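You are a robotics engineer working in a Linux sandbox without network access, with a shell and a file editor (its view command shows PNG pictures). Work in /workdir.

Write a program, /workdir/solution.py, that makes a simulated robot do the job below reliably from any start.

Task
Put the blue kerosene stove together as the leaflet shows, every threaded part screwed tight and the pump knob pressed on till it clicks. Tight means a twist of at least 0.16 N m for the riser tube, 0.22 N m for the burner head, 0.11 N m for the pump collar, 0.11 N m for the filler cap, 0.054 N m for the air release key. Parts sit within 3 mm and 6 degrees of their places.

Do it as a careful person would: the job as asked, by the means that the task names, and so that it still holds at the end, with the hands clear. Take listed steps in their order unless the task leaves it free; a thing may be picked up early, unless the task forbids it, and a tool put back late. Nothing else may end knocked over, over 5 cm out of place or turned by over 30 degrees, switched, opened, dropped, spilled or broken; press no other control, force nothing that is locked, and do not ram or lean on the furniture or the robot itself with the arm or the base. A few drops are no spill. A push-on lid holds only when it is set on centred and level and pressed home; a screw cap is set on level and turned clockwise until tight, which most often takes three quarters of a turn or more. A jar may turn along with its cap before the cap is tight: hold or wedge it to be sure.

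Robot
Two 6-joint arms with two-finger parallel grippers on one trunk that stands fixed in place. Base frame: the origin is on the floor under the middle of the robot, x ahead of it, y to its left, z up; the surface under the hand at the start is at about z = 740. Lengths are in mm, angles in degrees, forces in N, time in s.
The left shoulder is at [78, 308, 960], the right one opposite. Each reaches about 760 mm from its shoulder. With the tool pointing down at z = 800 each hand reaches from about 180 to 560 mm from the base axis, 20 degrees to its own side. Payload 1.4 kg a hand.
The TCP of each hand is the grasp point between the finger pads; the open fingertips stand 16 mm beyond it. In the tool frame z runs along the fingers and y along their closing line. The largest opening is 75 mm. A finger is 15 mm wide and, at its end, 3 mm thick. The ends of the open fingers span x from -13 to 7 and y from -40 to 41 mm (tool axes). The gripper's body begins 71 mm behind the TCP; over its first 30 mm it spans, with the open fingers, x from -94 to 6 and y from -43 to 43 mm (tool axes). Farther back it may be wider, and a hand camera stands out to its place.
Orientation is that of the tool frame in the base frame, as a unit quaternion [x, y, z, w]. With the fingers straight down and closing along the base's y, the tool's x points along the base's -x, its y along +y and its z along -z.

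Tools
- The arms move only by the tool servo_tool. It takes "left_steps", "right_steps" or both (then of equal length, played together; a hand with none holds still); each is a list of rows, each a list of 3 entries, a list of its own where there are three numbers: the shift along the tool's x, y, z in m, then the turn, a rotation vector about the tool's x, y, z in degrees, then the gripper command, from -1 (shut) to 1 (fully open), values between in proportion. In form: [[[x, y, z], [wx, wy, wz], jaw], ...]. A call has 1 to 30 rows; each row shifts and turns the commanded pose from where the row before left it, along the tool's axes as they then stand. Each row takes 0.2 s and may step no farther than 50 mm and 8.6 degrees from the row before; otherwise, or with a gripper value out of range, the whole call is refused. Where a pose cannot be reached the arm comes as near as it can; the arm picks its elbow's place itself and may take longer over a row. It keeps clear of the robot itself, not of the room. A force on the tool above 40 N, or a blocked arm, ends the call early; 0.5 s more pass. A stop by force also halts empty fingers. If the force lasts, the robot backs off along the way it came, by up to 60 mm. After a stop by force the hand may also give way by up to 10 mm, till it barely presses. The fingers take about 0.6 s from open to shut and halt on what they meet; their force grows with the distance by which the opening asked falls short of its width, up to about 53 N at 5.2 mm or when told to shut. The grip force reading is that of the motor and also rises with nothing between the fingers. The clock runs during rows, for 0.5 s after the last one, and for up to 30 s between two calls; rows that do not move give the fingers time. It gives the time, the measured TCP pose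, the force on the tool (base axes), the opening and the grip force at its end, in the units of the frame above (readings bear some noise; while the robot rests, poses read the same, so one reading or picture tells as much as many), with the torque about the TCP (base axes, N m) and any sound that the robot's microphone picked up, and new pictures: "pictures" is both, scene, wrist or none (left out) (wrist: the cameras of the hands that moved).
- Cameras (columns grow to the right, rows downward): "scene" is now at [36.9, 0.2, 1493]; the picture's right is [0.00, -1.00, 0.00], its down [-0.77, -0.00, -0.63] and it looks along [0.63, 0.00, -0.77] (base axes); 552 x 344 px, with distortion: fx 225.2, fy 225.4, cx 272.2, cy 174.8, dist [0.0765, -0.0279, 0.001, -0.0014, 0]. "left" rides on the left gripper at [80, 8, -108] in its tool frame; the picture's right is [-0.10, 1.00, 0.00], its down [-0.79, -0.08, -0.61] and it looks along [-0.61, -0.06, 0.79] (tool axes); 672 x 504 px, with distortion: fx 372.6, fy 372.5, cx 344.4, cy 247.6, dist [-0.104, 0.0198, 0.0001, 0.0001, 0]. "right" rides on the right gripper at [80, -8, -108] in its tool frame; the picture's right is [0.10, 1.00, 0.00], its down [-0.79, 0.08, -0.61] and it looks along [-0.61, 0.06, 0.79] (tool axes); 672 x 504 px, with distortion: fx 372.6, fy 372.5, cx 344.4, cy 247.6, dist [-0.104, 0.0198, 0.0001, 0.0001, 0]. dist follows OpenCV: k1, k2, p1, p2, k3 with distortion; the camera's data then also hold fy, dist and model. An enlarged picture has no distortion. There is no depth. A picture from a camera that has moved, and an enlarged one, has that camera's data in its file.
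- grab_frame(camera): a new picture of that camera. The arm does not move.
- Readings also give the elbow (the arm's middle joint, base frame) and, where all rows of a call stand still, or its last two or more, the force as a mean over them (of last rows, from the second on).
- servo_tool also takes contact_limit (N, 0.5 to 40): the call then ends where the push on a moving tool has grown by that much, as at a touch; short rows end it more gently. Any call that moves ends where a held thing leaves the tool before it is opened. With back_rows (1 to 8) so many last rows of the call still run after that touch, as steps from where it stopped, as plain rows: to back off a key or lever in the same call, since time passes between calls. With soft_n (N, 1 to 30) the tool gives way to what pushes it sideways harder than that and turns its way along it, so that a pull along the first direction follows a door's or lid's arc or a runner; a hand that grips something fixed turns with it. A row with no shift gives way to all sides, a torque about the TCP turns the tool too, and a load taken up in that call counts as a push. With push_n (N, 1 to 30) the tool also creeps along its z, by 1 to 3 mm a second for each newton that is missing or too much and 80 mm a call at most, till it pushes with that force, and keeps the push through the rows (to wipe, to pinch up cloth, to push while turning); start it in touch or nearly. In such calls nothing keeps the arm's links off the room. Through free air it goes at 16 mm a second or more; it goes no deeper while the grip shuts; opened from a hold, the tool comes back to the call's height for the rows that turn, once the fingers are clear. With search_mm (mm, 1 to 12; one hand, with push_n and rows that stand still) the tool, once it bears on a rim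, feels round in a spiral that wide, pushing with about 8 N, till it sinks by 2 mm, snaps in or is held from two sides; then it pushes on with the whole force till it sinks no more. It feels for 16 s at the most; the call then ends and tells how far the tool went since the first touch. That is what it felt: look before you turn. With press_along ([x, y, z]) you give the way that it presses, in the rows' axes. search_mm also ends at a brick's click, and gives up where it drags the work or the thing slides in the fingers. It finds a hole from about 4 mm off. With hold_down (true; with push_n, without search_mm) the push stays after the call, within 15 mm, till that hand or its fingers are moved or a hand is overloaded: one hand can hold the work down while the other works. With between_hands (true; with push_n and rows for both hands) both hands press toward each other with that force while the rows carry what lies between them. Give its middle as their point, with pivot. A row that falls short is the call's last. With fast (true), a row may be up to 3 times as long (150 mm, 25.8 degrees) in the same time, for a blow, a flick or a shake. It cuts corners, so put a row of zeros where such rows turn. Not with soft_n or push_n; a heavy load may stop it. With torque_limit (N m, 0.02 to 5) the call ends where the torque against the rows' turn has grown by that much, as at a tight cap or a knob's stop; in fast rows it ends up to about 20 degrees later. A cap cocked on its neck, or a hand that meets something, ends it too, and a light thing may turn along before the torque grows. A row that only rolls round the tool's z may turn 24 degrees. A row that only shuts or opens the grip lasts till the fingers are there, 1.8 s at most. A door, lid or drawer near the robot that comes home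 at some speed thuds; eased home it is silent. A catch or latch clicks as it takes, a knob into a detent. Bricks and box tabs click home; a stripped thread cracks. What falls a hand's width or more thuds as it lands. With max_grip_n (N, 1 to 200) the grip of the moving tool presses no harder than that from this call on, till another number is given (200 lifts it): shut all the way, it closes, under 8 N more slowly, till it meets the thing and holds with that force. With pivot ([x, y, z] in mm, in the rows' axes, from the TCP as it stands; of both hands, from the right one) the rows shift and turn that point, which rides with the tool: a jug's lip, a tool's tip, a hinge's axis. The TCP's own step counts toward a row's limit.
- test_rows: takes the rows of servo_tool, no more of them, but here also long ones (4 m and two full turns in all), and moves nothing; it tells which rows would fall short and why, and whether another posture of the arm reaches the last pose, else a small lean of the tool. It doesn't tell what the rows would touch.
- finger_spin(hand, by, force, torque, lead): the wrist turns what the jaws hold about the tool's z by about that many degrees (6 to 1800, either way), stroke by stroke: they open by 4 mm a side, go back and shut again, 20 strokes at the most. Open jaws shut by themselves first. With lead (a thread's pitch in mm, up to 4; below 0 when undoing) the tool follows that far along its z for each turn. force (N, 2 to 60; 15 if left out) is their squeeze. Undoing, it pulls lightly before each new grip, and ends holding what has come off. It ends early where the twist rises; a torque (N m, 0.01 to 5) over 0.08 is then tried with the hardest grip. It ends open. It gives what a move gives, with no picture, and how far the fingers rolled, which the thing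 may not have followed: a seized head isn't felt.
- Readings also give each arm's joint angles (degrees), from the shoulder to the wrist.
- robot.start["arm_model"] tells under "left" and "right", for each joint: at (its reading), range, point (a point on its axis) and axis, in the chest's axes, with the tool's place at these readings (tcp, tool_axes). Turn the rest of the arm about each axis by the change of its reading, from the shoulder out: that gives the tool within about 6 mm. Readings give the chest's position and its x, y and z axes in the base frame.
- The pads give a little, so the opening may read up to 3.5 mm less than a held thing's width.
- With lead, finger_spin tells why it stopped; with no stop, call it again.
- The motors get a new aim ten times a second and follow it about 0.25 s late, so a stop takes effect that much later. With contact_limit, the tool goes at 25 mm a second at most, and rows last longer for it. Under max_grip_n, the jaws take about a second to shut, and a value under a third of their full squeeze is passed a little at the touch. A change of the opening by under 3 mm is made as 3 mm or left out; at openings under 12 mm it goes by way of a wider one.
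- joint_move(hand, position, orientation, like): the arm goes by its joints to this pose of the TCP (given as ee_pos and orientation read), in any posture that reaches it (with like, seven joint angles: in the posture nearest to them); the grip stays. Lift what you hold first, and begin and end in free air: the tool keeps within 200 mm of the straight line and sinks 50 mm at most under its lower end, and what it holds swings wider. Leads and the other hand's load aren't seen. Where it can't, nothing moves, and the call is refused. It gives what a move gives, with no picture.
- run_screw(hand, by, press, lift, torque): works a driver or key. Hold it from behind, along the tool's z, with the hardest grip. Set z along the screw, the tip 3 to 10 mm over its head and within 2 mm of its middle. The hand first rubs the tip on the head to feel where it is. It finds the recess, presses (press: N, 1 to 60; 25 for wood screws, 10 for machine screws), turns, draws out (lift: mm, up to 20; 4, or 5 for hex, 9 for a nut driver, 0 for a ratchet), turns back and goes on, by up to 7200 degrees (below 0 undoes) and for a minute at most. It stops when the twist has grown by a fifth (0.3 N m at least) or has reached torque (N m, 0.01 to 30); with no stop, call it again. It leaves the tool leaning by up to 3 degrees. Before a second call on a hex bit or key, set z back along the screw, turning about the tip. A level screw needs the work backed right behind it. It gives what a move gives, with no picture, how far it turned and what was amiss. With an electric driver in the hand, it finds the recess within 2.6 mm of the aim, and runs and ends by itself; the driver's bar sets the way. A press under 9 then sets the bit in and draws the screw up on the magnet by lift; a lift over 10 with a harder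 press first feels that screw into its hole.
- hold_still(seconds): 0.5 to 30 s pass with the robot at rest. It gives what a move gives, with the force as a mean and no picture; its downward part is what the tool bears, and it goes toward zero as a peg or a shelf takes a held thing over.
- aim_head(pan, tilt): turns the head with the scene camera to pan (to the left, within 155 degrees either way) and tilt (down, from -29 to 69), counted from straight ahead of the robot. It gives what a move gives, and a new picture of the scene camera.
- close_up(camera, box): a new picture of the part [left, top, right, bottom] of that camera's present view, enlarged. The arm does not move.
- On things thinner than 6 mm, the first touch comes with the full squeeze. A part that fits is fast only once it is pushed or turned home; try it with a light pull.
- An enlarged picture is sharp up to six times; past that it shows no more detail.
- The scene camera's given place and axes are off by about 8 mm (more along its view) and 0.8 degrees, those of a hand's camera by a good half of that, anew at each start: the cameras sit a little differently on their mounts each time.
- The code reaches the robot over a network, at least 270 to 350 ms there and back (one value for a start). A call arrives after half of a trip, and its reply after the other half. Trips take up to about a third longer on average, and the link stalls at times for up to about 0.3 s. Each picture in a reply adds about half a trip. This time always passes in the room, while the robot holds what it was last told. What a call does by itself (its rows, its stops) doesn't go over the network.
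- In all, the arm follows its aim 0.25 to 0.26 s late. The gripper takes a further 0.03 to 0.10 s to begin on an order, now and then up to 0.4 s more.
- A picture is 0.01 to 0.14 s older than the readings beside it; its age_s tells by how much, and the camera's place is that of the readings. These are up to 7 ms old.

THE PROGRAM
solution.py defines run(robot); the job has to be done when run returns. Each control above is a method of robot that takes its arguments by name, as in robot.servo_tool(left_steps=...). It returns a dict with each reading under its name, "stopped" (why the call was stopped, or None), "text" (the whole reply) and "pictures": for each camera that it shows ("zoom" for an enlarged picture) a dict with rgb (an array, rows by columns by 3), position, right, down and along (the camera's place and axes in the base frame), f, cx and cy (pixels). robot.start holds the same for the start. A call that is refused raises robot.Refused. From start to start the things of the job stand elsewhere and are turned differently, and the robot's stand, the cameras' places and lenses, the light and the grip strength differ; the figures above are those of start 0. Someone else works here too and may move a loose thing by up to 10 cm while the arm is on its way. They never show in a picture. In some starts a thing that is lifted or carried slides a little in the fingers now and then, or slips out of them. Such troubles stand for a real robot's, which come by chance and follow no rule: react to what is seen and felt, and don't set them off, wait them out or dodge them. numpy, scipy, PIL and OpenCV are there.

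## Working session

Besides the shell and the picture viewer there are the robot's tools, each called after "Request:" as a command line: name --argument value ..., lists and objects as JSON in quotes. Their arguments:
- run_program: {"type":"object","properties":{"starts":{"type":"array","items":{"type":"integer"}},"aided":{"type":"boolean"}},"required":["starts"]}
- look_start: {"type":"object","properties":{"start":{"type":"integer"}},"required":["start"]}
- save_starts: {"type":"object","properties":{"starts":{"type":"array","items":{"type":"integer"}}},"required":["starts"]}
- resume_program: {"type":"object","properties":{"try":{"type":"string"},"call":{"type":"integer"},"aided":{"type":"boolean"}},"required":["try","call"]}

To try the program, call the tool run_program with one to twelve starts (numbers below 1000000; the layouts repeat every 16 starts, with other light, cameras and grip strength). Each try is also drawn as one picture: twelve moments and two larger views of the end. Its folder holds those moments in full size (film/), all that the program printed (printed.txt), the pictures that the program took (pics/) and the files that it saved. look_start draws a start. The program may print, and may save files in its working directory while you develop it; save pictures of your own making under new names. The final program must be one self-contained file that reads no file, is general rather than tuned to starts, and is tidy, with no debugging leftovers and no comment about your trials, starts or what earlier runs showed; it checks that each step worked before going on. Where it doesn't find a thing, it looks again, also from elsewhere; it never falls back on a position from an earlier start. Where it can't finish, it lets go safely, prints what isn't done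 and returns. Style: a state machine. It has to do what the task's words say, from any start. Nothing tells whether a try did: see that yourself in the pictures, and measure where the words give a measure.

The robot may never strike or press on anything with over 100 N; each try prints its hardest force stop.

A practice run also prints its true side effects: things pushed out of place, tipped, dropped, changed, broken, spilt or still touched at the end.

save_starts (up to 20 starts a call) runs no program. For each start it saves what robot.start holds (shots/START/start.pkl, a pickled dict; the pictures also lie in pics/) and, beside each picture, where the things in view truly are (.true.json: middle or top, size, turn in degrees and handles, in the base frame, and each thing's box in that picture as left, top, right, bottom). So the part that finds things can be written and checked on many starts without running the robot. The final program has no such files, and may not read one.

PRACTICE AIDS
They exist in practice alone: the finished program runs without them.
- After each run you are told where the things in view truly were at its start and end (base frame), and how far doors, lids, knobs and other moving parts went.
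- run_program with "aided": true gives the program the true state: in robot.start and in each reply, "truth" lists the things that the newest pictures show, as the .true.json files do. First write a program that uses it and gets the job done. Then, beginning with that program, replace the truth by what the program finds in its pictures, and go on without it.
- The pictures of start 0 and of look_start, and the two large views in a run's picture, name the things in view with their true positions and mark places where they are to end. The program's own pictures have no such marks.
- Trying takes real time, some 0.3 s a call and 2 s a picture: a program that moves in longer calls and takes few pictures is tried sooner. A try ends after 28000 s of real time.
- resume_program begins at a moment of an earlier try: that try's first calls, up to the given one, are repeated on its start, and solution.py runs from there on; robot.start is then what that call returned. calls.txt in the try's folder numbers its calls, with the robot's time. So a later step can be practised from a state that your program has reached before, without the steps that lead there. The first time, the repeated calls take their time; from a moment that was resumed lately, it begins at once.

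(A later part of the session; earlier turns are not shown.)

```bash
cd /workdir && cat src/e_arm.py src/f_belief.py src/h_hand.py
```

```text
from d_chain import *

SIDES = {'left': 1, 'right': -1}
STIFFNESS = vec(80, 80, 80, 10, 10, 10) * 1000 * math.pi / 180
USUAL_FRICTION = vec(0.4, 1.5, 1.3, 1.1, 1.05, 0.8)
TRAILING = vec(0, 0, 0, 0.4, 0.4, 0.4)
SHOULDER_ONLY, WRIST_ONLY = vec(0, 1, 0, 0, 0, 0), vec(0, 0, 0, 1, 1, 0)


def read_pose(reply, side):
    return pose(reply[side + '_ee_pos'], Rotation.from_quat(reply[side + '_orientation']).as_matrix())


class Drive:
    """Moves the joints of one arm along given paths, leading each joint by the friction that it has shown."""

    def __init__(self, robot, side):
        self.robot, self.side, self.sign = robot, side, SIDES[side]
        model = robot.start['arm_model'][side]
        self.base = vec(*model['point'][0][:2], model['point'][1][2]) + robot.start['chest position']
        self.joints, self.sounds = None, ''
        self.play = np.zeros(6)
        self.read(robot.start)
        self.halt()
        self.sag, self.friction = vec(0, 0, -0.5, 0.3, 0, 0), USUAL_FRICTION.copy()
        self.jaw, self.adrift = 75.0, False

    def read(self, reply):
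        self.reply = reply
        self.sounds += reply.get('heard') or ''
        angles = np.array(reply[self.side + '_joint angles'])[[0, 1, 3, 4, 5, 6]] - vec(0, 0, 0, 0, 90, 0)
        angles *= vec(-self.sign, 1, 1, 1, self.sign, -self.sign)
        tool = tool_at(self.base, angles)
        shifts, axes = joint_twists(self.base, angles, tool[:3, 3])
        slopes = np.vstack([np.radians(shifts.T) * 0.5, axes.T * 0.8, np.eye(6)])
        gap = twist_between(tool, read_pose(reply, self.side)) * vec(0.5, 0.5, 0.5, 0.8, 0.8, 0.8)
        joints = angles + np.linalg.lstsq(slopes, np.r_[gap, np.zeros(6)], rcond=None)[0]
        if self.joints is not None:
            self.play = np.clip(self.play + (joints - self.joints) / 0.15, -1, 1)
        self.joints = joints
        self.width = reply[self.side + '_grip_width']

    def load_for(self, joints, force, torque=(0, 0, 0)):
        """By how much the motors must lead for the tool to give this force (N) and torque (N m)."""
        shifts, axes = joint_twists(self.base, joints, tool_at(self.base, joints)[:3, 3])
        return (shifts @ force + axes @ torque * 1000) / STIFFNESS

    def force_for(self, shift):
        """The force that would move the free tool by shift."""
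        shifts, _ = joint_twists(self.base, self.joints, tool_at(self.base, self.joints)[:3, 3])
        return np.linalg.solve(np.radians(shifts.T / STIFFNESS) @ shifts, shift)

    def orders(self, path, start=None):
        """Motor orders that take the joints along path; each joint is led by its friction, the way it has to go."""
        at = before = self.joints if start is None else start
        orders = []
        for index, joints in enumerate(path):
            moving = abs(joints - at) > 0.04
            self.way = np.where(moving, np.sign(joints - at), self.way)
            pace = (joints - before) * TRAILING * (index < len(path) - 1)
            orders.append(joints + self.sag + self.way * self.friction + pace)
            at, before = np.where(moving, joints, at), joints
        return orders

    def rows(self, orders, jaw=None, counts=None, fast=False):
        rows = []
        self.jaw = self.jaw if jaw is None else jaw
        orders = np.clip(orders, LOWEST - 3.5, HIGHEST + 3.5)
        for order, count in zip(orders, self.row_counts(orders, fast) if counts is None else counts):
            for part in np.linspace(self.order, order, count + 1)[1:]:
                aim = tool_at(self.base, part)
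                step = twist_between(np.eye(4), inverse(self.aim) @ aim)
                rows.append([(step[:3] / 1000).tolist(), step[3:].tolist(), float(np.clip(self.jaw / 37.5 - 1, -1, 1))])
                self.aim = aim
            self.order = order
        return rows

    def row_counts(self, orders, fast=False):
        aims = [self.aim] + [tool_at(self.base, order) for order in orders]
        steps = [twist_between(*pair) / (3 if fast else 1) for pair in zip(aims, aims[1:])]
        return [int(max(norm(step[:3]) / 45, norm(step[3:]) / 8)) + 1 for step in steps]

    def send(self, rows, **options):
        return play_rows({self: rows}, **options)

    def jump(self, joints):
        """Go to joints by the robot's own planning, which also sets the commanded pose anew."""
        tool = tool_at(self.base, joints)
        self.read(self.robot.joint_move(hand=self.side, position=tool[:3, 3].tolist(),
                                        orientation=Rotation.from_matrix(tool[:3, :3]).as_quat().tolist(),
                                        like=list(self.reply[self.side + '_joint angles'])))
        self.order, self.aim, self.way, self.adrift = joints, tool, np.zeros(6), False

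    def anchor(self):
        """Get the commanded pose in hand again, after the robot has changed it by itself."""
        try:
            self.jump(np.clip(self.joints + self.sag, LOWEST - 3.5, HIGHEST + 3.5))
        except self.robot.Refused as refusal:
            DEV.say('anchor refused', str(refusal)[:150])  # dev
            self.adrift = True

    def halt(self):
        self.order, self.aim, self.way = self.joints, tool_at(self.base, self.joints), np.zeros(6)

    def follow(self, path, jaw=None, fast=False):
        """Go along a path through free air, and learn from where the joints come to rest."""
        start = self.joints
        before = ([start] + path)[-2]
        easing = [0.25 * before + 0.75 * path[-1]] if abs(path[-1] - before).max() > 1.5 else []
        orders = self.orders(path[:-1] + easing + path[-1:])
        if self.send(self.rows(orders + orders[-1:] * (3 if fast else 1), jaw, fast=fast), fast=fast):
            miss = np.clip(path[-1] - self.joints, -1.5, 1.5) * (abs(self.joints - start) > 0.5)
            self.sag += 0.4 * miss
            self.friction = np.clip(self.friction + 0.3 * miss * self.way, 0.4 * USUAL_FRICTION, 1.6 * USUAL_FRICTION)

    def press(self, path, force, fast=False):
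        """Go along a path on which the tool may meet something, and end pressing down with force."""
        orders = self.orders(path + path[-1:])
        shares = np.ones(len(orders)) if fast else ramp(np.arange(len(orders)), len(orders) - 3, len(orders) - 1)
        load = self.load_for(path[-1], -force * UP)
        return self.send(self.rows([order + share * load for order, share in zip(orders, shares)], fast=fast), fast=fast)

    def point_wrist(self, joints):
        """Move the shoulder, then bring the wrist up to its angles from below; the other joints rest."""
        rest = self.joints + self.sag
        move = (joints - self.joints) * SHOULDER_ONLY
        ahead, lead = (joints - self.joints) * WRIST_ONLY, self.friction * WRIST_ONLY
        lifted = rest + move + np.sign(move) * self.friction
        back = np.minimum(ahead, 0) - 0.5 * WRIST_ONLY - lead
        orders = [lifted + self.way * lead] * bool(move.any())
        orders += [lifted + wrist for wrist in (back, back, ahead + lead - 0.3 * WRIST_ONLY, ahead + lead, ahead + lead)]
        self.send(self.rows(orders + [rest + move + ahead + 0.4 * lead]))
        self.sag += 0.8 * np.clip(joints - self.joints, -0.6, 0.6) * WRIST_ONLY
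        self.way = 0.4 * WRIST_ONLY

    def land(self, joints, force):
        """Lower the shoulder alone to its angle, and on till the tool would press with force."""
        start = self.order + (self.joints + self.sag + 0.8 * self.friction - self.order) * SHOULDER_ONLY
        end = self.order + (joints + self.sag + self.friction - self.order) * SHOULDER_ONLY
        self.send(self.rows([start, (start + end) / 2, end, end + self.load_for(joints, -force * UP)]))
        self.way[1] = 1

    def stir(self, force):
        """Urge the tool sideways with this force in all directions in turn, keeping its downward push."""
        middle = self.order - self.way * self.friction * WRIST_ONLY
        loads = [self.load_for(self.joints, force * toward(angle)) for angle in range(0, 540, 60)]
        orders = [middle + load + np.tanh(load / (0.3 * force)) * self.friction * WRIST_ONLY for load in loads]
        self.send(self.rows(orders + [middle]))
        self.way *= 1 - WRIST_ONLY

    def urge(self, rest, force, wag):
        """From the motor orders rest, push the tool sideways with force, wagging it to and fro with wag."""
        loads = [self.load_for(self.joints, force + side * wag) for side in (1, -1, 1, -1, 0)]
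        self.send(self.rows([rest + load + np.tanh(load / 0.3) * self.friction * WRIST_ONLY for load in loads]))

    def creep(self, joints):
        """Make up for the little by which the joints have missed."""
        miss, lead = joints - self.joints, self.order - self.joints - self.sag
        onward = np.sign(miss) * lead > 0.6 * self.friction
        order = np.where(onward, self.order + miss, joints + self.sag + 0.9 * np.sign(miss) * self.friction)
        order = np.where(abs(miss) > 0.1, order, self.order)
        self.way = np.where(abs(miss) > 0.1, np.sign(miss), self.way)
        self.send(self.rows([order, order]))


def play_rows(rows_of, **options):
    """Play the rows of one arm or of both together; False if a stop has ended them."""
    robot, count = next(iter(rows_of)).robot, max(len(rows) for rows in rows_of.values())
    for first in range(0, count, 30):
        reply = robot.servo_tool(**{arm.side + '_steps': rows[first:first + 30] for arm, rows in rows_of.items()},
                                 **options)
        cut_short = reply['stopped'] or next((key for key in reply if 'out of reach' in key), None)
        for arm in rows_of:
            arm.read(reply)
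            if cut_short:
                arm.halt()
            if cut_short or arm.adrift and first + 30 >= count:
                arm.anchor()
        if cut_short:
            return False
    return True
from e_arm import *


# ---------------------------------------------------------------------------
# What is known of the arms' and cameras' errors and of the tank's place
# ---------------------------------------------------------------------------

UNMODELLED = np.diag(vec(0.45, 0.45, 0.45, 0.14, 0.14, 0.14) ** 2)


class Belief:
    """Least-squares estimate of all unknowns from the sightings so far."""

    def __init__(self):
        self.values, self.priors, self.spreads = np.zeros(0), np.zeros(0), np.zeros(0)
        self.covariance = np.zeros((0, 0))
        self.sightings = []

    def add(self, priors, spreads):
        """New unknowns; returns their indices."""
        index = np.arange(len(priors)) + len(self.values)
        self.values, self.priors = np.r_[self.values, priors], np.r_[self.priors, priors]
        self.spreads = np.r_[self.spreads, spreads]
        self.covariance = block_diag(self.covariance, np.diag(np.square(spreads)))
        return index

    def slopes(self, predict, index):
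        here = predict(self.values)
        steps = np.eye(len(self.values))[index] * 1e-3
        return np.array([twist_between(here, predict(self.values + step)) for step in steps]).T / 1e-3

    def doubt(self, predict, index):
        slopes = self.slopes(predict, index)
        return slopes @ self.covariance[np.ix_(index, index)] @ slopes.T + UNMODELLED

    def observe(self, predict, index, seen, information):
        """Take in that the pose predict(values) was seen at seen."""
        weight = np.linalg.inv(np.linalg.inv(information + 1e-6 * np.eye(6)) + UNMODELLED)
        self.sightings.append([predict, index, seen, weight, self.slopes(predict, index)])
        for _ in range(3):
            normal = np.diag(self.spreads ** -2.0)
            pull = normal @ (self.priors - self.values)
            for predict, index, seen, weight, slopes in self.sightings:
                miss = twist_between(predict(self.values), seen)
                trust = slopes.T @ weight / (1 + miss @ weight @ miss / 40)
                normal[np.ix_(index, index)] += trust @ slopes
                pull[index] += trust @ miss
            self.covariance = np.linalg.inv(normal)
            self.values = self.values + self.covariance @ pull
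            for sighting in self.sightings[-8:]:
                sighting[4] = self.slopes(*sighting[:2])
from g_bench import *


# ---------------------------------------------------------------------------
# An arm with its gripper and camera
# ---------------------------------------------------------------------------

ARM_ERRORS = {'offsets': ([0] * 6, [1, 1, 1, 2.5, 2.5, 2.5]),
              'backlash': ([0.19, 0.02, 0.02, 0.1, 0.15, 0.08], [0.05] * 6),
              'droop': ([0] * 6, [0.01, 0.5, 0.5, 0.5, 0.5, 0.5]),
              'tool': ([0] * 6, [4, 4, 4, 1.5, 1.5, 1.5]),
              'base': ([0] * 6, [4, 4, 3, 0.4, 0.4, 0.7])}
CLEAR_SIGHT = unit(vec(-0.3, -0.02, 1))
OPEN = 75.0
PINCH = vec(-1, 0, 8)


class Hand(Drive):
    """Poses here are where the tool truly is, as far as the belief tells."""

    def __init__(self, robot, side, bench):
        self.bench, self.belief = bench, bench.belief
        super().__init__(robot, side)
        self.unknowns = self.belief.add(*(np.ravel(column) for column in zip(*ARM_ERRORS.values())))
        self.lens = View(robot.start['pictures'][side])
        self.mount = inverse(read_pose(robot.start, side)) @ self.lens.told
        self.fingers = np.eye(4)
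        self.parking = joints_for(self.base, pose((250, self.sign * 470, 985), tool_axes(self.sign * 40, 10)))

    @property
    def held(self):
        return next((thing for thing in self.bench.things if thing.carrier is self), None)

    def model(self, joints, play):
        """The pose of the camera's bracket at this posture, as a function of the unknowns."""
        middle = apply(tool_at(self.base, joints), vec(-44, 0, -100))
        levers = joint_twists(self.base, joints, middle)[0][:, 2] / 300

        def bracket(values):
            offsets, backlash, droop, slant, footing = values[self.unknowns].reshape(5, 6)
            frame = tool_at(self.base, joints + offsets - backlash * play + droop * levers)
            return nudged(frame @ nudged(np.eye(4), slant), footing, self.base)
        return bracket

    def tool_for(self, joints, play=0):
        return self.model(joints, play)(self.belief.values) @ self.fingers

    @property
    def frame(self):
        return self.tool_for(self.joints, self.play)

    def joints_for(self, tool, play=0):
        """The joint readings at which the tool truly has this pose, or comes nearest to it."""
        joints = joints_for(self.base, tool, stretch=True)
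        for _ in range(3):
            wanted = tool_at(self.base, joints) @ inverse(self.tool_for(joints, play)) @ tool
            joints = joints_for(self.base, wanted, stretch=True)
        return joints

    def reaches(self, tool, slack=0.0):
        return (joint_slack(joints_for(self.base, tool, stretch=True)) > -12
                and joint_slack(self.joints_for(tool)) > slack)

    def outline(self, width, kind=None, grip=None):
        """Points (x, y, z, radius) of the gripper and of what it holds, in the tool's frame."""
        points = hull_points(round(width))
        points = np.c_[points, np.zeros(len(points))]
        if kind:
            points = np.vstack([points, np.c_[apply(grip, kind.posts[:, :3]), kind.posts[:, 3]]])
        return points

    def gap(self, tool, outline, posts):
        """The least distance to the posts and the table; fingertips and held parts may come down to the table."""
        points = np.c_[apply(tool, outline[:, :3]), outline[:, 3]]
        allowance = np.where((outline[:, 2] > -20) | (outline[:, 3] > 0), 15, 0)
        return min(gap_between(points, posts), (points[:, 2] + allowance).min() - TABLE)

    def line(self, goal, step=20.0, turning=6.0, start=None):
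        start = self.frame if start is None else start
        twist = twist_between(start, goal)
        count = int(max(norm(twist[:3]) / step, norm(twist[3:]) / turning)) + 1
        return [self.joints_for(nudged(start, twist * part)) for part in np.arange(1, count + 1) / count]

    def raised(self, joints, height):
        """Joints with the tool lifted to height, tipped outward as far as the reach makes that necessary."""
        tool = tool_at(self.base, joints)
        tool[2, 3] = max(height, tool[2, 3])
        for tip in range(0, 50, 4):
            lifted = joints_for(self.base, nudged(tool, np.r_[0, 0, 0, tip * toward(joints[0] - 90)]))
            if joint_slack(lifted) > -1:
                return lifted
        return joints - vec(0, 12, 0, 0, 0, 0)

    def route(self, start, end, width):
        """A path of joints that keeps clear of the things on the table."""
        held = self.held
        outline = self.outline(self.width, held.kind, held.local) if held else self.outline(width)
        posts = self.bench.posts([held])
        ends = [self.tool_for(joints) for joints in (start, end)]
        gaps = [self.gap(tool, outline, posts) for tool in ends]
        best, widest = None, -1e9
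        for lift in (None, 0, 30, 60, 100, 150, 210):
            stops = [start, end]
            if lift is not None:
                height = max(tool[2, 3] for tool in ends) + lift
                stops[1:1] = [self.raised(joints, height) for joints in stops]
            path = [joints for pair in zip(stops, stops[1:]) for joints in self.between(*pair)]
            least = 1e9
            for joints in path:
                tool = self.tool_for(joints)
                wanted = min([28] + [gap + 0.25 * norm(tool[:3, 3] - near[:3, 3]) for gap, near in zip(gaps, ends)])
                least = min(least, self.gap(tool, outline, posts) - wanted + 1)
            if least > widest:
                best, widest = path, least
            if least >= 0:
                break
        DEV.say('tight route', round(widest)) if widest < 0 else None  # dev
        return best

    def between(self, start, end):
        """Joints on the way from start to end, a row apart."""
        tools = [tool_at(self.base, joints) for joints in np.linspace(start, end, 5)]
        steps = [twist_between(*pair) for pair in zip(tools, tools[1:])]
        count = 4 * max(max(norm(step[:3]) / 48, norm(step[3:]) / 13) for step in steps)
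        return list(np.linspace(start, end, int(count + 0.97) + 1)[1:])

    def travel(self, goal, jaw=None):
        """Go to a pose, or to joints, through free air."""
        end = self.joints_for(goal) if goal.ndim == 2 else goal
        path = self.route(self.joints, end, max(self.jaw, jaw or 0))
        self.follow(path + [end], jaw, fast=True)

    def go(self, goal, jaw=None, step=20.0):
        self.follow(self.line(goal, step), jaw)

    def park(self):
        if abs(self.joints - self.parking).max() > 8:
            self.travel(self.parking)

    def exact_joints(self, goal):
        """Joints for a pose near by, allowing for the play that the move there takes up."""
        change = self.joints_for(goal, self.play) - self.joints
        return self.joints_for(goal, np.clip(self.play + change / 0.15, -1, 1))

    def fine_joints(self, point, target):
        """Joints that bring a point of the tool to target by the shoulder and the wrist alone."""
        used = SHOULDER_ONLY + WRIST_ONLY > 0
        joints, play = self.joints.copy(), np.where(used, 1.0, self.play)
        for _ in range(3):
            shifts = joint_twists(self.base, joints, apply(tool_at(self.base, joints), point))[0]
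            joints[used] += np.degrees(np.linalg.solve(shifts[used].T, target - apply(self.tool_for(joints, play), point)))
        return joints

    def miss(self, goal, point):
        """How far a point that rides with the tool is from where the goal would have it."""
        return apply(goal, point) - apply(self.frame, point)

    def place_at(self, goal, point, tolerance, step=8.0):
        """Go straight to a pose near by, and correct till a point of the tool is within tolerance sideways."""
        self.follow(self.line(goal, step)[:-1] + [self.exact_joints(goal)])
        misses = [self.miss(goal, point)]  # dev
        for _ in range(4):
            miss = self.miss(goal, point)
            if norm(miss * (1, 1, 0.5)) < tolerance:
                break
            self.creep(self.exact_joints(goal))
            misses.append(self.miss(goal, point))  # dev
        DEV.say('place_at', misses)  # dev

    def shut(self, **options):
        self.send(self.rows([self.order] * 2, 0), **options)

    def let_go(self, jaw):
        """Open, with the motors' push taken off first."""
        self.send(self.rows([self.joints + self.sag]) + self.rows([self.order] * 2, min(jaw, OPEN)))

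    def seeing(self, point, distance, pitch, roll, lean=0.0):
        """A tool pose from which point shows clear of the fingers."""
        axes = tool_axes(heading(point - self.base), pitch) @ turn([lean, 0, 0]) @ turn([0, 0, roll])
        return pose(point - axes @ (self.mount[:3, 3] + distance * CLEAR_SIGHT), axes)

    def visit(self, point, distance, roll=0.0, lean=0.0, pitch=0):
        """Go where the camera shows point, as upright as the reach allows; False if there is no such place."""
        outline, posts = self.outline(OPEN), self.bench.posts()
        for pitch in range(pitch, 56, 5):
            tool = self.seeing(point, distance, pitch, roll, lean)
            if self.reaches(tool, 2) and self.gap(tool, outline, posts) > 35:
                self.travel(tool, OPEN)
                return True
        return False

    def look(self, at=None, magnify=1.0):
        bracket = self.model(self.joints, self.play)
        self.lens.frame = bracket(self.belief.values) @ self.mount
        if at is None:
            view = View(self.robot.grab_frame(camera=self.side)['pictures'][self.side])
        else:
            view = zoomed(self.robot, self.side, self.lens, at, magnify)
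        view.place, view.unknowns = lambda values: bracket(values) @ self.mount, self.unknowns
        view.frame, view.tool = self.lens.frame, self.frame
        view.gripper = [(gripper_shapes(self.width), view.tool)]
        DEV.view(view, self.bench, self)  # dev
        return view

    def find_fingers(self, view):
        """Measure where the fingers stand before the camera."""
        others = [(gripper_shapes(self.width)[4:], view.tool)] + self.bench.bodies()
        fit = fit_body([view], finger_shapes(self.width), view.tool, [5, 5, 5, 0.01, 0.01, 0.01], 12, TABLE, others)
        DEV.say(self.side, 'fingers', (inverse(view.tool) @ fit.frame)[:3, 3], round(fit.support, 2))  # dev
        if fit.support > 0.6:
            self.fingers = self.fingers @ inverse(view.tool) @ fit.frame
            view.gripper = [(gripper_shapes(self.width), fit.frame)]
        return fit.support > 0.6

    def inspect(self, views, expected):
        """Measure how the held part lies in the fingers; if not about as expected, it may have slid."""
        part, view = self.held, views[0]
        axes = block_diag(view.tool[:3, :3], view.tool[:3, :3])
        others = view.gripper + self.bench.bodies([part])
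        narrow, wide = ((2, 0.7, 2, 0.6, 0.8, 1.5), 6), ((5, 1, 5, 1, 7, 2), 14)
        fits = []
        for slide, (spread, reach) in ((0, narrow), (0, wide), (4, narrow), (-4, narrow), (8, narrow), (-8, narrow)):
            fits.append(fit_body(views, part.kind.shapes, view.tool @ shifted(expected, (slide, 0, 0)),
                                 axes @ np.diag(np.square(spread)) @ axes.T, reach, TABLE, others, apply(view.tool, PINCH)))
            DEV.say('in hand', twist_between(expected, inverse(view.tool) @ fits[-1].frame), round(fits[-1].support, 2), fits[-1].count)  # dev
            if fits[0].support > 0.7 or fits[-1].support > 0.9:
                break
        best = max(fits, key=lambda fit: fit.support + 0.2 * (fit is fits[0]))
        if best.support > 0.45:
            part.local = inverse(view.tool) @ best.frame
        return best.support > 0.45

    def locate_tank(self, views):
        """The tank's pose as these views show it, which near by is truer than the belief's."""
        fit = self.bench.sight_tank(views)
        if not fit:
            raise Trouble('the tank is not in sight')
        return self.frame @ inverse(views[0].tool) @ fit.frame
```

```bash
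cd /workdir && cat src/i_plans.py src/j_skills.py
```

```text
from h_hand import *


# ---------------------------------------------------------------------------
# Choosing grasps, free spots and the tank's way
# ---------------------------------------------------------------------------

PITCHES = (0, 10, 20, 28, 35, 42, 48)
HOVER = 18.0


class Grasp:
    """A way to hold a thing: local is the tool's pose in the thing's frame."""

    def __init__(self, hand, thing, hold, width, pitch):
        self.hand, self.thing, self.width, self.pitch = hand, thing, width, pitch
        self.local = hold @ pose(rotation=tool_axes(0, pitch)) @ pose(-PINCH)
        self.jaw = min(width + 26, OPEN)
        self.back = max(50.0, thing.kind.height - hold[2, 3] + 32)

    @property
    def tool(self):
        return self.thing.frame @ self.local

    def before(self, distance):
        return self.tool @ pose(-distance * UP)

    @property
    def lifted(self):
        return shifted(self.tool, 42 * UP) if self.thing.carrier else self.before(self.back)


def grasps(hand, thing, pitches=PITCHES, without=None):
    """The ways in which the hand can take the thing from where it stands, the most natural first."""
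    posts, found = hand.bench.posts([thing, without]), []
    for hold, width in thing.kind.holds:
        for pitch in pitches:
            grasp = Grasp(hand, thing, hold, width, pitch)
            stops = (grasp.tool, grasp.before(grasp.back / 2), grasp.before(grasp.back), grasp.lifted)
            if all(hand.reaches(tool, 1) for tool in stops):
                gap = min(hand.gap(tool, hand.outline(grasp.jaw), posts) for tool in stops)
                if gap > 3:
                    roll = hand.joints_for(grasp.tool)[5]
                    found.append((abs(pitch) + 0.15 * abs(roll) + 3 * max(14 - gap, 0), grasp))
    return [grasp for _, grasp in sorted(found, key=lambda pair: pair[0])]


class Seat:
    """A part's place in the tank's frame.

    The part meets its mate entry above there and is free of everything at clear; from drop it falls home by itself.
    It goes in best when tipped by tip. A peg goes into its mate, other parts go over theirs.
    A threaded part is turned with a squeeze at which the fingers slip once it is tight.
    """

    def __init__(self, kind, local, entry, tip, peg=False, squeeze=0.0, clear=0.0, drop=4.5):
        self.kind, self.local, self.entry, self.tip, self.peg = kind, local, entry, tip, peg
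        self.squeeze, self.threaded, self.clear, self.drop = squeeze, squeeze > 0, max(clear, entry), drop
        self.yaws = (0,) if kind is LEG else range(0, 360, 90 if kind is RING else 15)
        self.pitches = (0,) if self.threaded else PITCHES if kind in (LEG, RING, PLUNGER) else PITCHES[:2]


def placings(hand, frame, yaws, grip, width, heights, without):
    """Poses of a held part at frame, turned by one of yaws, that the hand can bring it to from heights above."""
    posts, outline, found = hand.bench.posts(without), hand.outline(width + 10), []
    for yaw in yaws:
        goal = frame @ flat_pose((0, 0, 0), yaw)
        tools = [shifted(goal, height * UP) @ inverse(grip) for height in heights]
        if all(hand.reaches(tool, 1) for tool in tools):
            gap = hand.gap(tools[0], outline, posts)
            if gap > -1:
                found.append((goal, hand.joints_for(tools[0])[5], gap))
    return found


def stroke_range(options):
    """Of the placings of a threaded part, the longest run of neighbouring rolls."""
    runs = []
    for option in sorted((option for option in options if option[2] > 4), key=lambda option: option[1]):
        if not runs or option[1] - runs[-1][-1][1] > 24:
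            runs.append([])
        runs[-1].append(option)
    return max(runs, key=len, default=[])


def seatings(hand, part, seat, grip, width):
    """Poses in which the hand can bring a part to its seat, the best first."""
    frame = hand.bench.tank.frame @ seat.local
    options = placings(hand, frame, seat.yaws, grip, width, (0 if seat.threaded else 4, seat.entry - 3), [part])
    across = np.cross(UP, toward(heading(hand.base - frame[:3, 3])))

    def hovers(goal):
        tools = [nudged(goal, np.r_[0, 0, seat.clear + HOVER, tip * across]) @ inverse(grip) for tip in (0, seat.tip)]
        return any(hand.reaches(tool, 1) for tool in tools)
    if seat.threaded:
        run = [goal for goal, _, _ in stroke_range(options)]
        return run if len(run) > max(part.kind.period, 75) / 15 and hovers(run[len(run) // 2]) else []
    options.sort(key=lambda option: 0.1 * abs(option[1]) - min(option[2], 12))
    return [goal for goal, _, _ in options if hovers(goal)]


def grasp_for_seat(hands, part, seat, pitches=None):
    """A grasp in which a hand can take the part straight to its seat, or None."""
    for hand in sorted(hands, key=lambda hand: norm(part.place - hand.base)):
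        useless = set()
        for grasp in grasps(hand, part, pitches or seat.pitches):
            sort = (grasp.pitch, round(yaw_of(grasp.local)) if part.kind is LEG else 0)
            if sort not in useless and seatings(hand, part, seat, inverse(grasp.local), grasp.width):
                return grasp
            useless.add(sort)


def free_spots(bench, part, taker, keep_off):
    """Places on the table where the taker could pick the part up from straight above, the best first."""
    posts = np.vstack([bench.posts([part]), keep_off])
    found = []
    for x in range(245, 520, 15):
        for y in range(-555, 600, 15):
            spot = vec(x, y, TABLE)
            if 250 < norm((spot - taker.base)[:2]) < 455 and x - part.kind.radius > 225:
                gap = gap_between(np.r_[spot, part.kind.radius][None], posts)
                if gap > 30:
                    found.append((0.1 * norm(spot - part.place) - min(gap, 75), spot))
    return [spot for _, spot in sorted(found, key=lambda pair: pair[0])]


def landing(hand, part, spot, grip, width):
    """The pose in which the hand best sets a part down at a spot, or None."""
    options = placings(hand, pose(spot), range(0, 360, 20), grip, width + 10, (0, 40), [part])
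    return min((option for option in options if option[2] > 8), key=lambda option: abs(option[1]), default=[None])[0]


def relay_plan(hands, part, taker, keep_off):
    """A grasp and a pose on the table that bring the part within the taker's easy reach, or None."""
    spots = free_spots(taker.bench, part, taker, keep_off)
    for hand in sorted(hands, key=lambda hand: norm(part.place - hand.base)):
        for pitch in PITCHES:
            within = [spot for spot in spots if 240 + 3 * pitch < norm((spot - hand.base)[:2]) < 465 + 4.2 * pitch]
            for grasp in grasps(hand, part, (pitch,))[:2] if within else ():
                for spot in within[:24:3]:
                    goal = landing(hand, part, spot, inverse(grasp.local), grasp.width)
                    if goal is not None and grasps(taker, Thing(part.kind, goal), (0,), part):
                        return grasp, goal


WORK_PLACES = [(322, 40, -90), (324, 28, -90), (324, 50, -90), (326, 38, -98), (332, 16, -96)]
BASE_POSTS = TANK.posts[:4]


class Haul:
    """A way for the tank to a work place, bowed to the side by bow."""

    def __init__(self, start, place, bow):
        self.start, self.bow = start @ pose(TANK.middle), bow
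        self.twist = twist_between(self.start, standing(place) @ pose(TANK.middle))
        self.length = norm(self.twist[:3]) + abs(bow) + 2 * abs(self.twist[5])
        self.frames = [self.at(part) for part in np.linspace(0, 1, 9)]
        self.swept = np.vstack([np.c_[apply(frame, BASE_POSTS[:, :3]), BASE_POSTS[:, 3]] for frame in self.frames])
        self.grips, self.righting = {}, {}

    def at(self, part):
        aside = vec(0, self.bow * math.sin(math.pi * part), 0)
        return shifted(nudged(self.start, self.twist * part), aside) @ pose(-TANK.middle)

    def gap_to(self, thing):
        return gap_between(np.c_[self.swept[:, :2], np.full(len(self.swept), TABLE), self.swept[:, 3]], thing.posts)

    def choose_grip(self, hand, holds, pitches, posts, righting):
        """The most upright grip that the hand can keep all the way; righting, it ends upright."""
        outline = hand.outline(45)
        for pitch in pitches:
            for hold in holds:
                local = hold @ pose(rotation=tool_axes(0, pitch)) @ pose(-PINCH)
                self.grips[hand], self.righting[hand] = local, pitch * righting
                tools = [self.tool(hand, local, part) for part in np.linspace(0, 1, 9)]
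                tools.append(tools[0] @ pose(-45 * UP))
                if all(hand.reaches(tool, 2) and hand.gap(tool, outline, posts) > 16 for tool in tools):
                    return True
        return False

    def tool(self, hand, grip, part):
        return self.at(part) @ grip @ nudged(np.eye(4), vec(0, 0, 0, 0, part * self.righting[hand], 0), PINCH)


def haul_plan(bench, left, right):
    """The way that disturbs the least, with the loose parts that stand in it, or None."""
    rack = [thing for thing in bench.things if bench.rack in (thing, thing.carrier)]
    posts = np.vstack([TRUNK] + [thing.posts for thing in rack])
    options = []
    for rank, place in enumerate(WORK_PLACES):
        for bow in (0, 18, 36, -18, -36, -70, -105):
            haul = Haul(bench.tank.frame, place, bow)
            room = haul.gap_to(bench.rack)
            in_way = [part for part in bench.loose if haul.gap_to(part) < 20]
            if room > 12:
                options.append((30 * len(in_way) + 8 * rank + 0.1 * abs(bow) + 3 * max(32 - room, 0), haul, in_way))
    natural = heading(apply(bench.tank.frame, BARREL) - right.base) - yaw_of(bench.tank.frame)
    barrel = [flat_pose(BARREL - 7 * UP, natural + yaw) for yaw in (0, -15, 15)]
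    socket = [SOCKETS[1] @ flat_pose(-12 * UP, 270)]
    for _, haul, in_way in sorted(options, key=lambda option: option[0]):
        if (haul.choose_grip(left, socket, (0, 15, 25, 35, 45, 55), posts, True)
                and haul.choose_grip(right, barrel, (35, 45, 55), posts, False)):
            return haul, in_way
from i_plans import *


# ---------------------------------------------------------------------------
# Taking, putting down and hauling
# ---------------------------------------------------------------------------

def sight_rack(bench, view):
    return bench.sight(bench.rack, [view], 6) or bench.find_rack([view], bench.rack.place) and bench.sight(bench.rack, [view])


def sight_before_grasp(grasp):
    """Go before the part and look at it; False if it has moved so far that the grasp must be chosen anew."""
    hand, part, planned = grasp.hand, grasp.thing, grasp.tool
    bench = hand.bench
    hand.travel(grasp.before(grasp.back), grasp.jaw)
    view = hand.look()
    if part.carrier is bench.rack:
        found = sight_rack(bench, view)
    else:
        found = part in bench.refresh(view, part) and bench.sight(part, [view])
    if not found:
        if part.carrier is None:
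            bench.forget(part)
        raise Trouble(f'the {part.kind.name} is not where it was')
    change = twist_between(planned, grasp.tool)
    DEV.say('before', hand.side, part.kind.name, grasp.pitch, hand.joints[5], change)  # dev
    return norm(change[:3]) < 20 and norm(change[3:]) < 15 and hand.reaches(grasp.tool)


def has_hold(hand, width):
    return max(width - 4.5, 2) < hand.width < width + 2.5


def check_hold(hand, width):
    if not has_hold(hand, width):
        raise Trouble(f'the fingers stand at {hand.width} mm instead of {width}')


def take(grasp, error=np.eye(4), lift=True):
    """Close in on a part and grip it; error carries the grasp from where it is believed to where it is tried."""
    hand, part, goal = grasp.hand, grasp.thing, error @ grasp.tool
    rise = grasp.lifted[:3, 3] - grasp.tool[:3, 3]
    hand.follow(hand.line(goal @ pose((14 - grasp.back) * UP), 8))
    hand.place_at(goal, PINCH, 2.0, 10)
    hand.shut()
    DEV.say('shut', hand.width, hand.miss(goal, PINCH), DEV.truth(part.kind.name, apply(inverse(hand.bench.tank.frame), part.place)[:2]))  # dev
    check_hold(hand, grasp.width)
    slip = twist_between(pose(PINCH), inverse(hand.frame) @ goal @ pose(PINCH)) * vec(1, 0, 1, 0, 1, 0)
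    part.local, part.carrier = nudged(inverse(grasp.local), slip, PINCH), hand
    if lift:
        hand.go(shifted(hand.frame, rise), step=12)
        check_hold(hand, grasp.width)


def withdraw(hand, distance=50.0):
    """Back away from what stands between the open fingers."""
    ways = (shifted(hand.frame, distance * UP), hand.frame @ pose(-distance * UP))
    hand.go(next((tool for tool in ways if hand.reaches(tool)), ways[-1]), step=14)


def put_down(grasp, spot):
    hand, part = grasp.hand, grasp.thing
    hand.travel(shifted(spot, 35 * UP) @ inverse(part.local))
    check_hold(hand, grasp.width)
    hand.press(hand.line(shifted(spot, 8 * UP) @ inverse(part.local), 12)
               + hand.line(shifted(spot, -2 * UP) @ inverse(part.local), 4, start=shifted(spot, 8 * UP) @ inverse(part.local)), 1.0)
    part.set(standing([*part.place[:2], yaw_of(part.frame)]))
    hand.let_go(grasp.width + 20)
    withdraw(hand, grasp.back - 5)
    DEV.say('put', part.kind.name, part.place, DEV.truth(part.kind.name))  # dev


def set_aside(grasp):
    """Put a held part down wherever there is room."""
    hand, part = grasp.hand, grasp.thing
    for spot in free_spots(hand.bench, part, hand, np.zeros((0, 4)))[:60:3]:
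        goal = landing(hand, part, spot, part.local, grasp.width)
        if goal is not None:
            return put_down(grasp, goal)
    raise Trouble(f'there is no room for the {part.kind.name}')


def play_together(orders_of, jaw=None):
    counts = np.max([hand.row_counts(orders) for hand, orders in orders_of.items()], 0)
    return play_rows({hand: hand.rows(orders, jaw, counts) for hand, orders in orders_of.items()})


def grip_tank(bench, haul):
    list(haul.grips)[1].park()
    for hand, local in haul.grips.items():
        hand.travel(bench.tank.frame @ local @ pose(-45 * UP), 45)
        tank = hand.locate_tank([hand.look()])
        if norm(bench.tank.place - haul.at(0)[:3, 3]) > 15:
            raise Trouble('the tank is not where it was')
        hand.place_at(tank @ local, PINCH, 2.5, 12)
    play_together({hand: [hand.order] * 2 for hand in haul.grips}, 0)
    DEV.say('tank grips', [hand.width for hand in haul.grips])  # dev
    for hand, width in zip(haul.grips, (16.7, 22)):
        check_hold(hand, width)


def drag_tank(bench, haul):
    """Slide the tank along its way with both hands, each pulling as hard as it must to keep up.

    The right hand, high up on the drum, lifts as it pulls, so that the tank does not tip.
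    """
    grips = {hand: inverse(haul.at(0)) @ hand.frame for hand in haul.grips}
    forces = {hand: vec(0, 0, 1 if hand.sign > 0 else 5) for hand in grips}

    def tool(hand, part):
        return shifted(haul.tool(hand, grips[hand], part), 2 * UP)
    done = 0.0
    for step in range(24):
        misses = {hand: hand.miss(tool(hand, done), PINCH) for hand in grips}
        worst = max(norm(miss) for miss in misses.values())
        if min(hand.width for hand in grips) < 8 or done == 1 and (worst < 8 or step > 16):
            break
        ahead = min(1, done + np.clip(60 - 2 * worst, 0, min(48, 12 + 12 * step)) / haul.length)
        orders = {}
        for hand, force in forces.items():
            force += 0.7 * hand.force_for(misses[hand])
            force[:2] *= min(1, (8 if hand.sign > 0 else 12) / (norm(force[:2]) + 1e-9))
            force[2] = np.clip(force[2], -2 if hand.sign > 0 else 0.8 * norm(force[:2]), 14)
            path = [hand.joints_for(tool(hand, part)) for part in np.linspace(done, ahead, 5)[1:]]
            orders[hand] = [joints + hand.sag + hand.load_for(joints, force) for joints in path]
        going = play_together(orders)
        DEV.say('drag', float(ahead), list(forces.values()), list(misses.values()), DEV.truth('tank'))  # dev
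        if not going:
            break
        done = ahead
    play_together({hand: np.linspace(hand.order, hand.joints_for(shifted(hand.frame, -2 * UP)) + hand.sag, 5)[1:]
                   for hand in grips})
    held = [hand.frame @ inverse(haul.tool(hand, grip, done)) @ haul.at(done) for hand, grip in grips.items() if hand.width > 8]
    bench.tank.loosen(10, 4, held[0] if held else None)


def release_tank(left, right):
    play_together({hand: [hand.joints + hand.sag] * 3 for hand in (left, right)}, 50)
    withdraw(left, 60)
    left.park()
    withdraw(right, 60)
```

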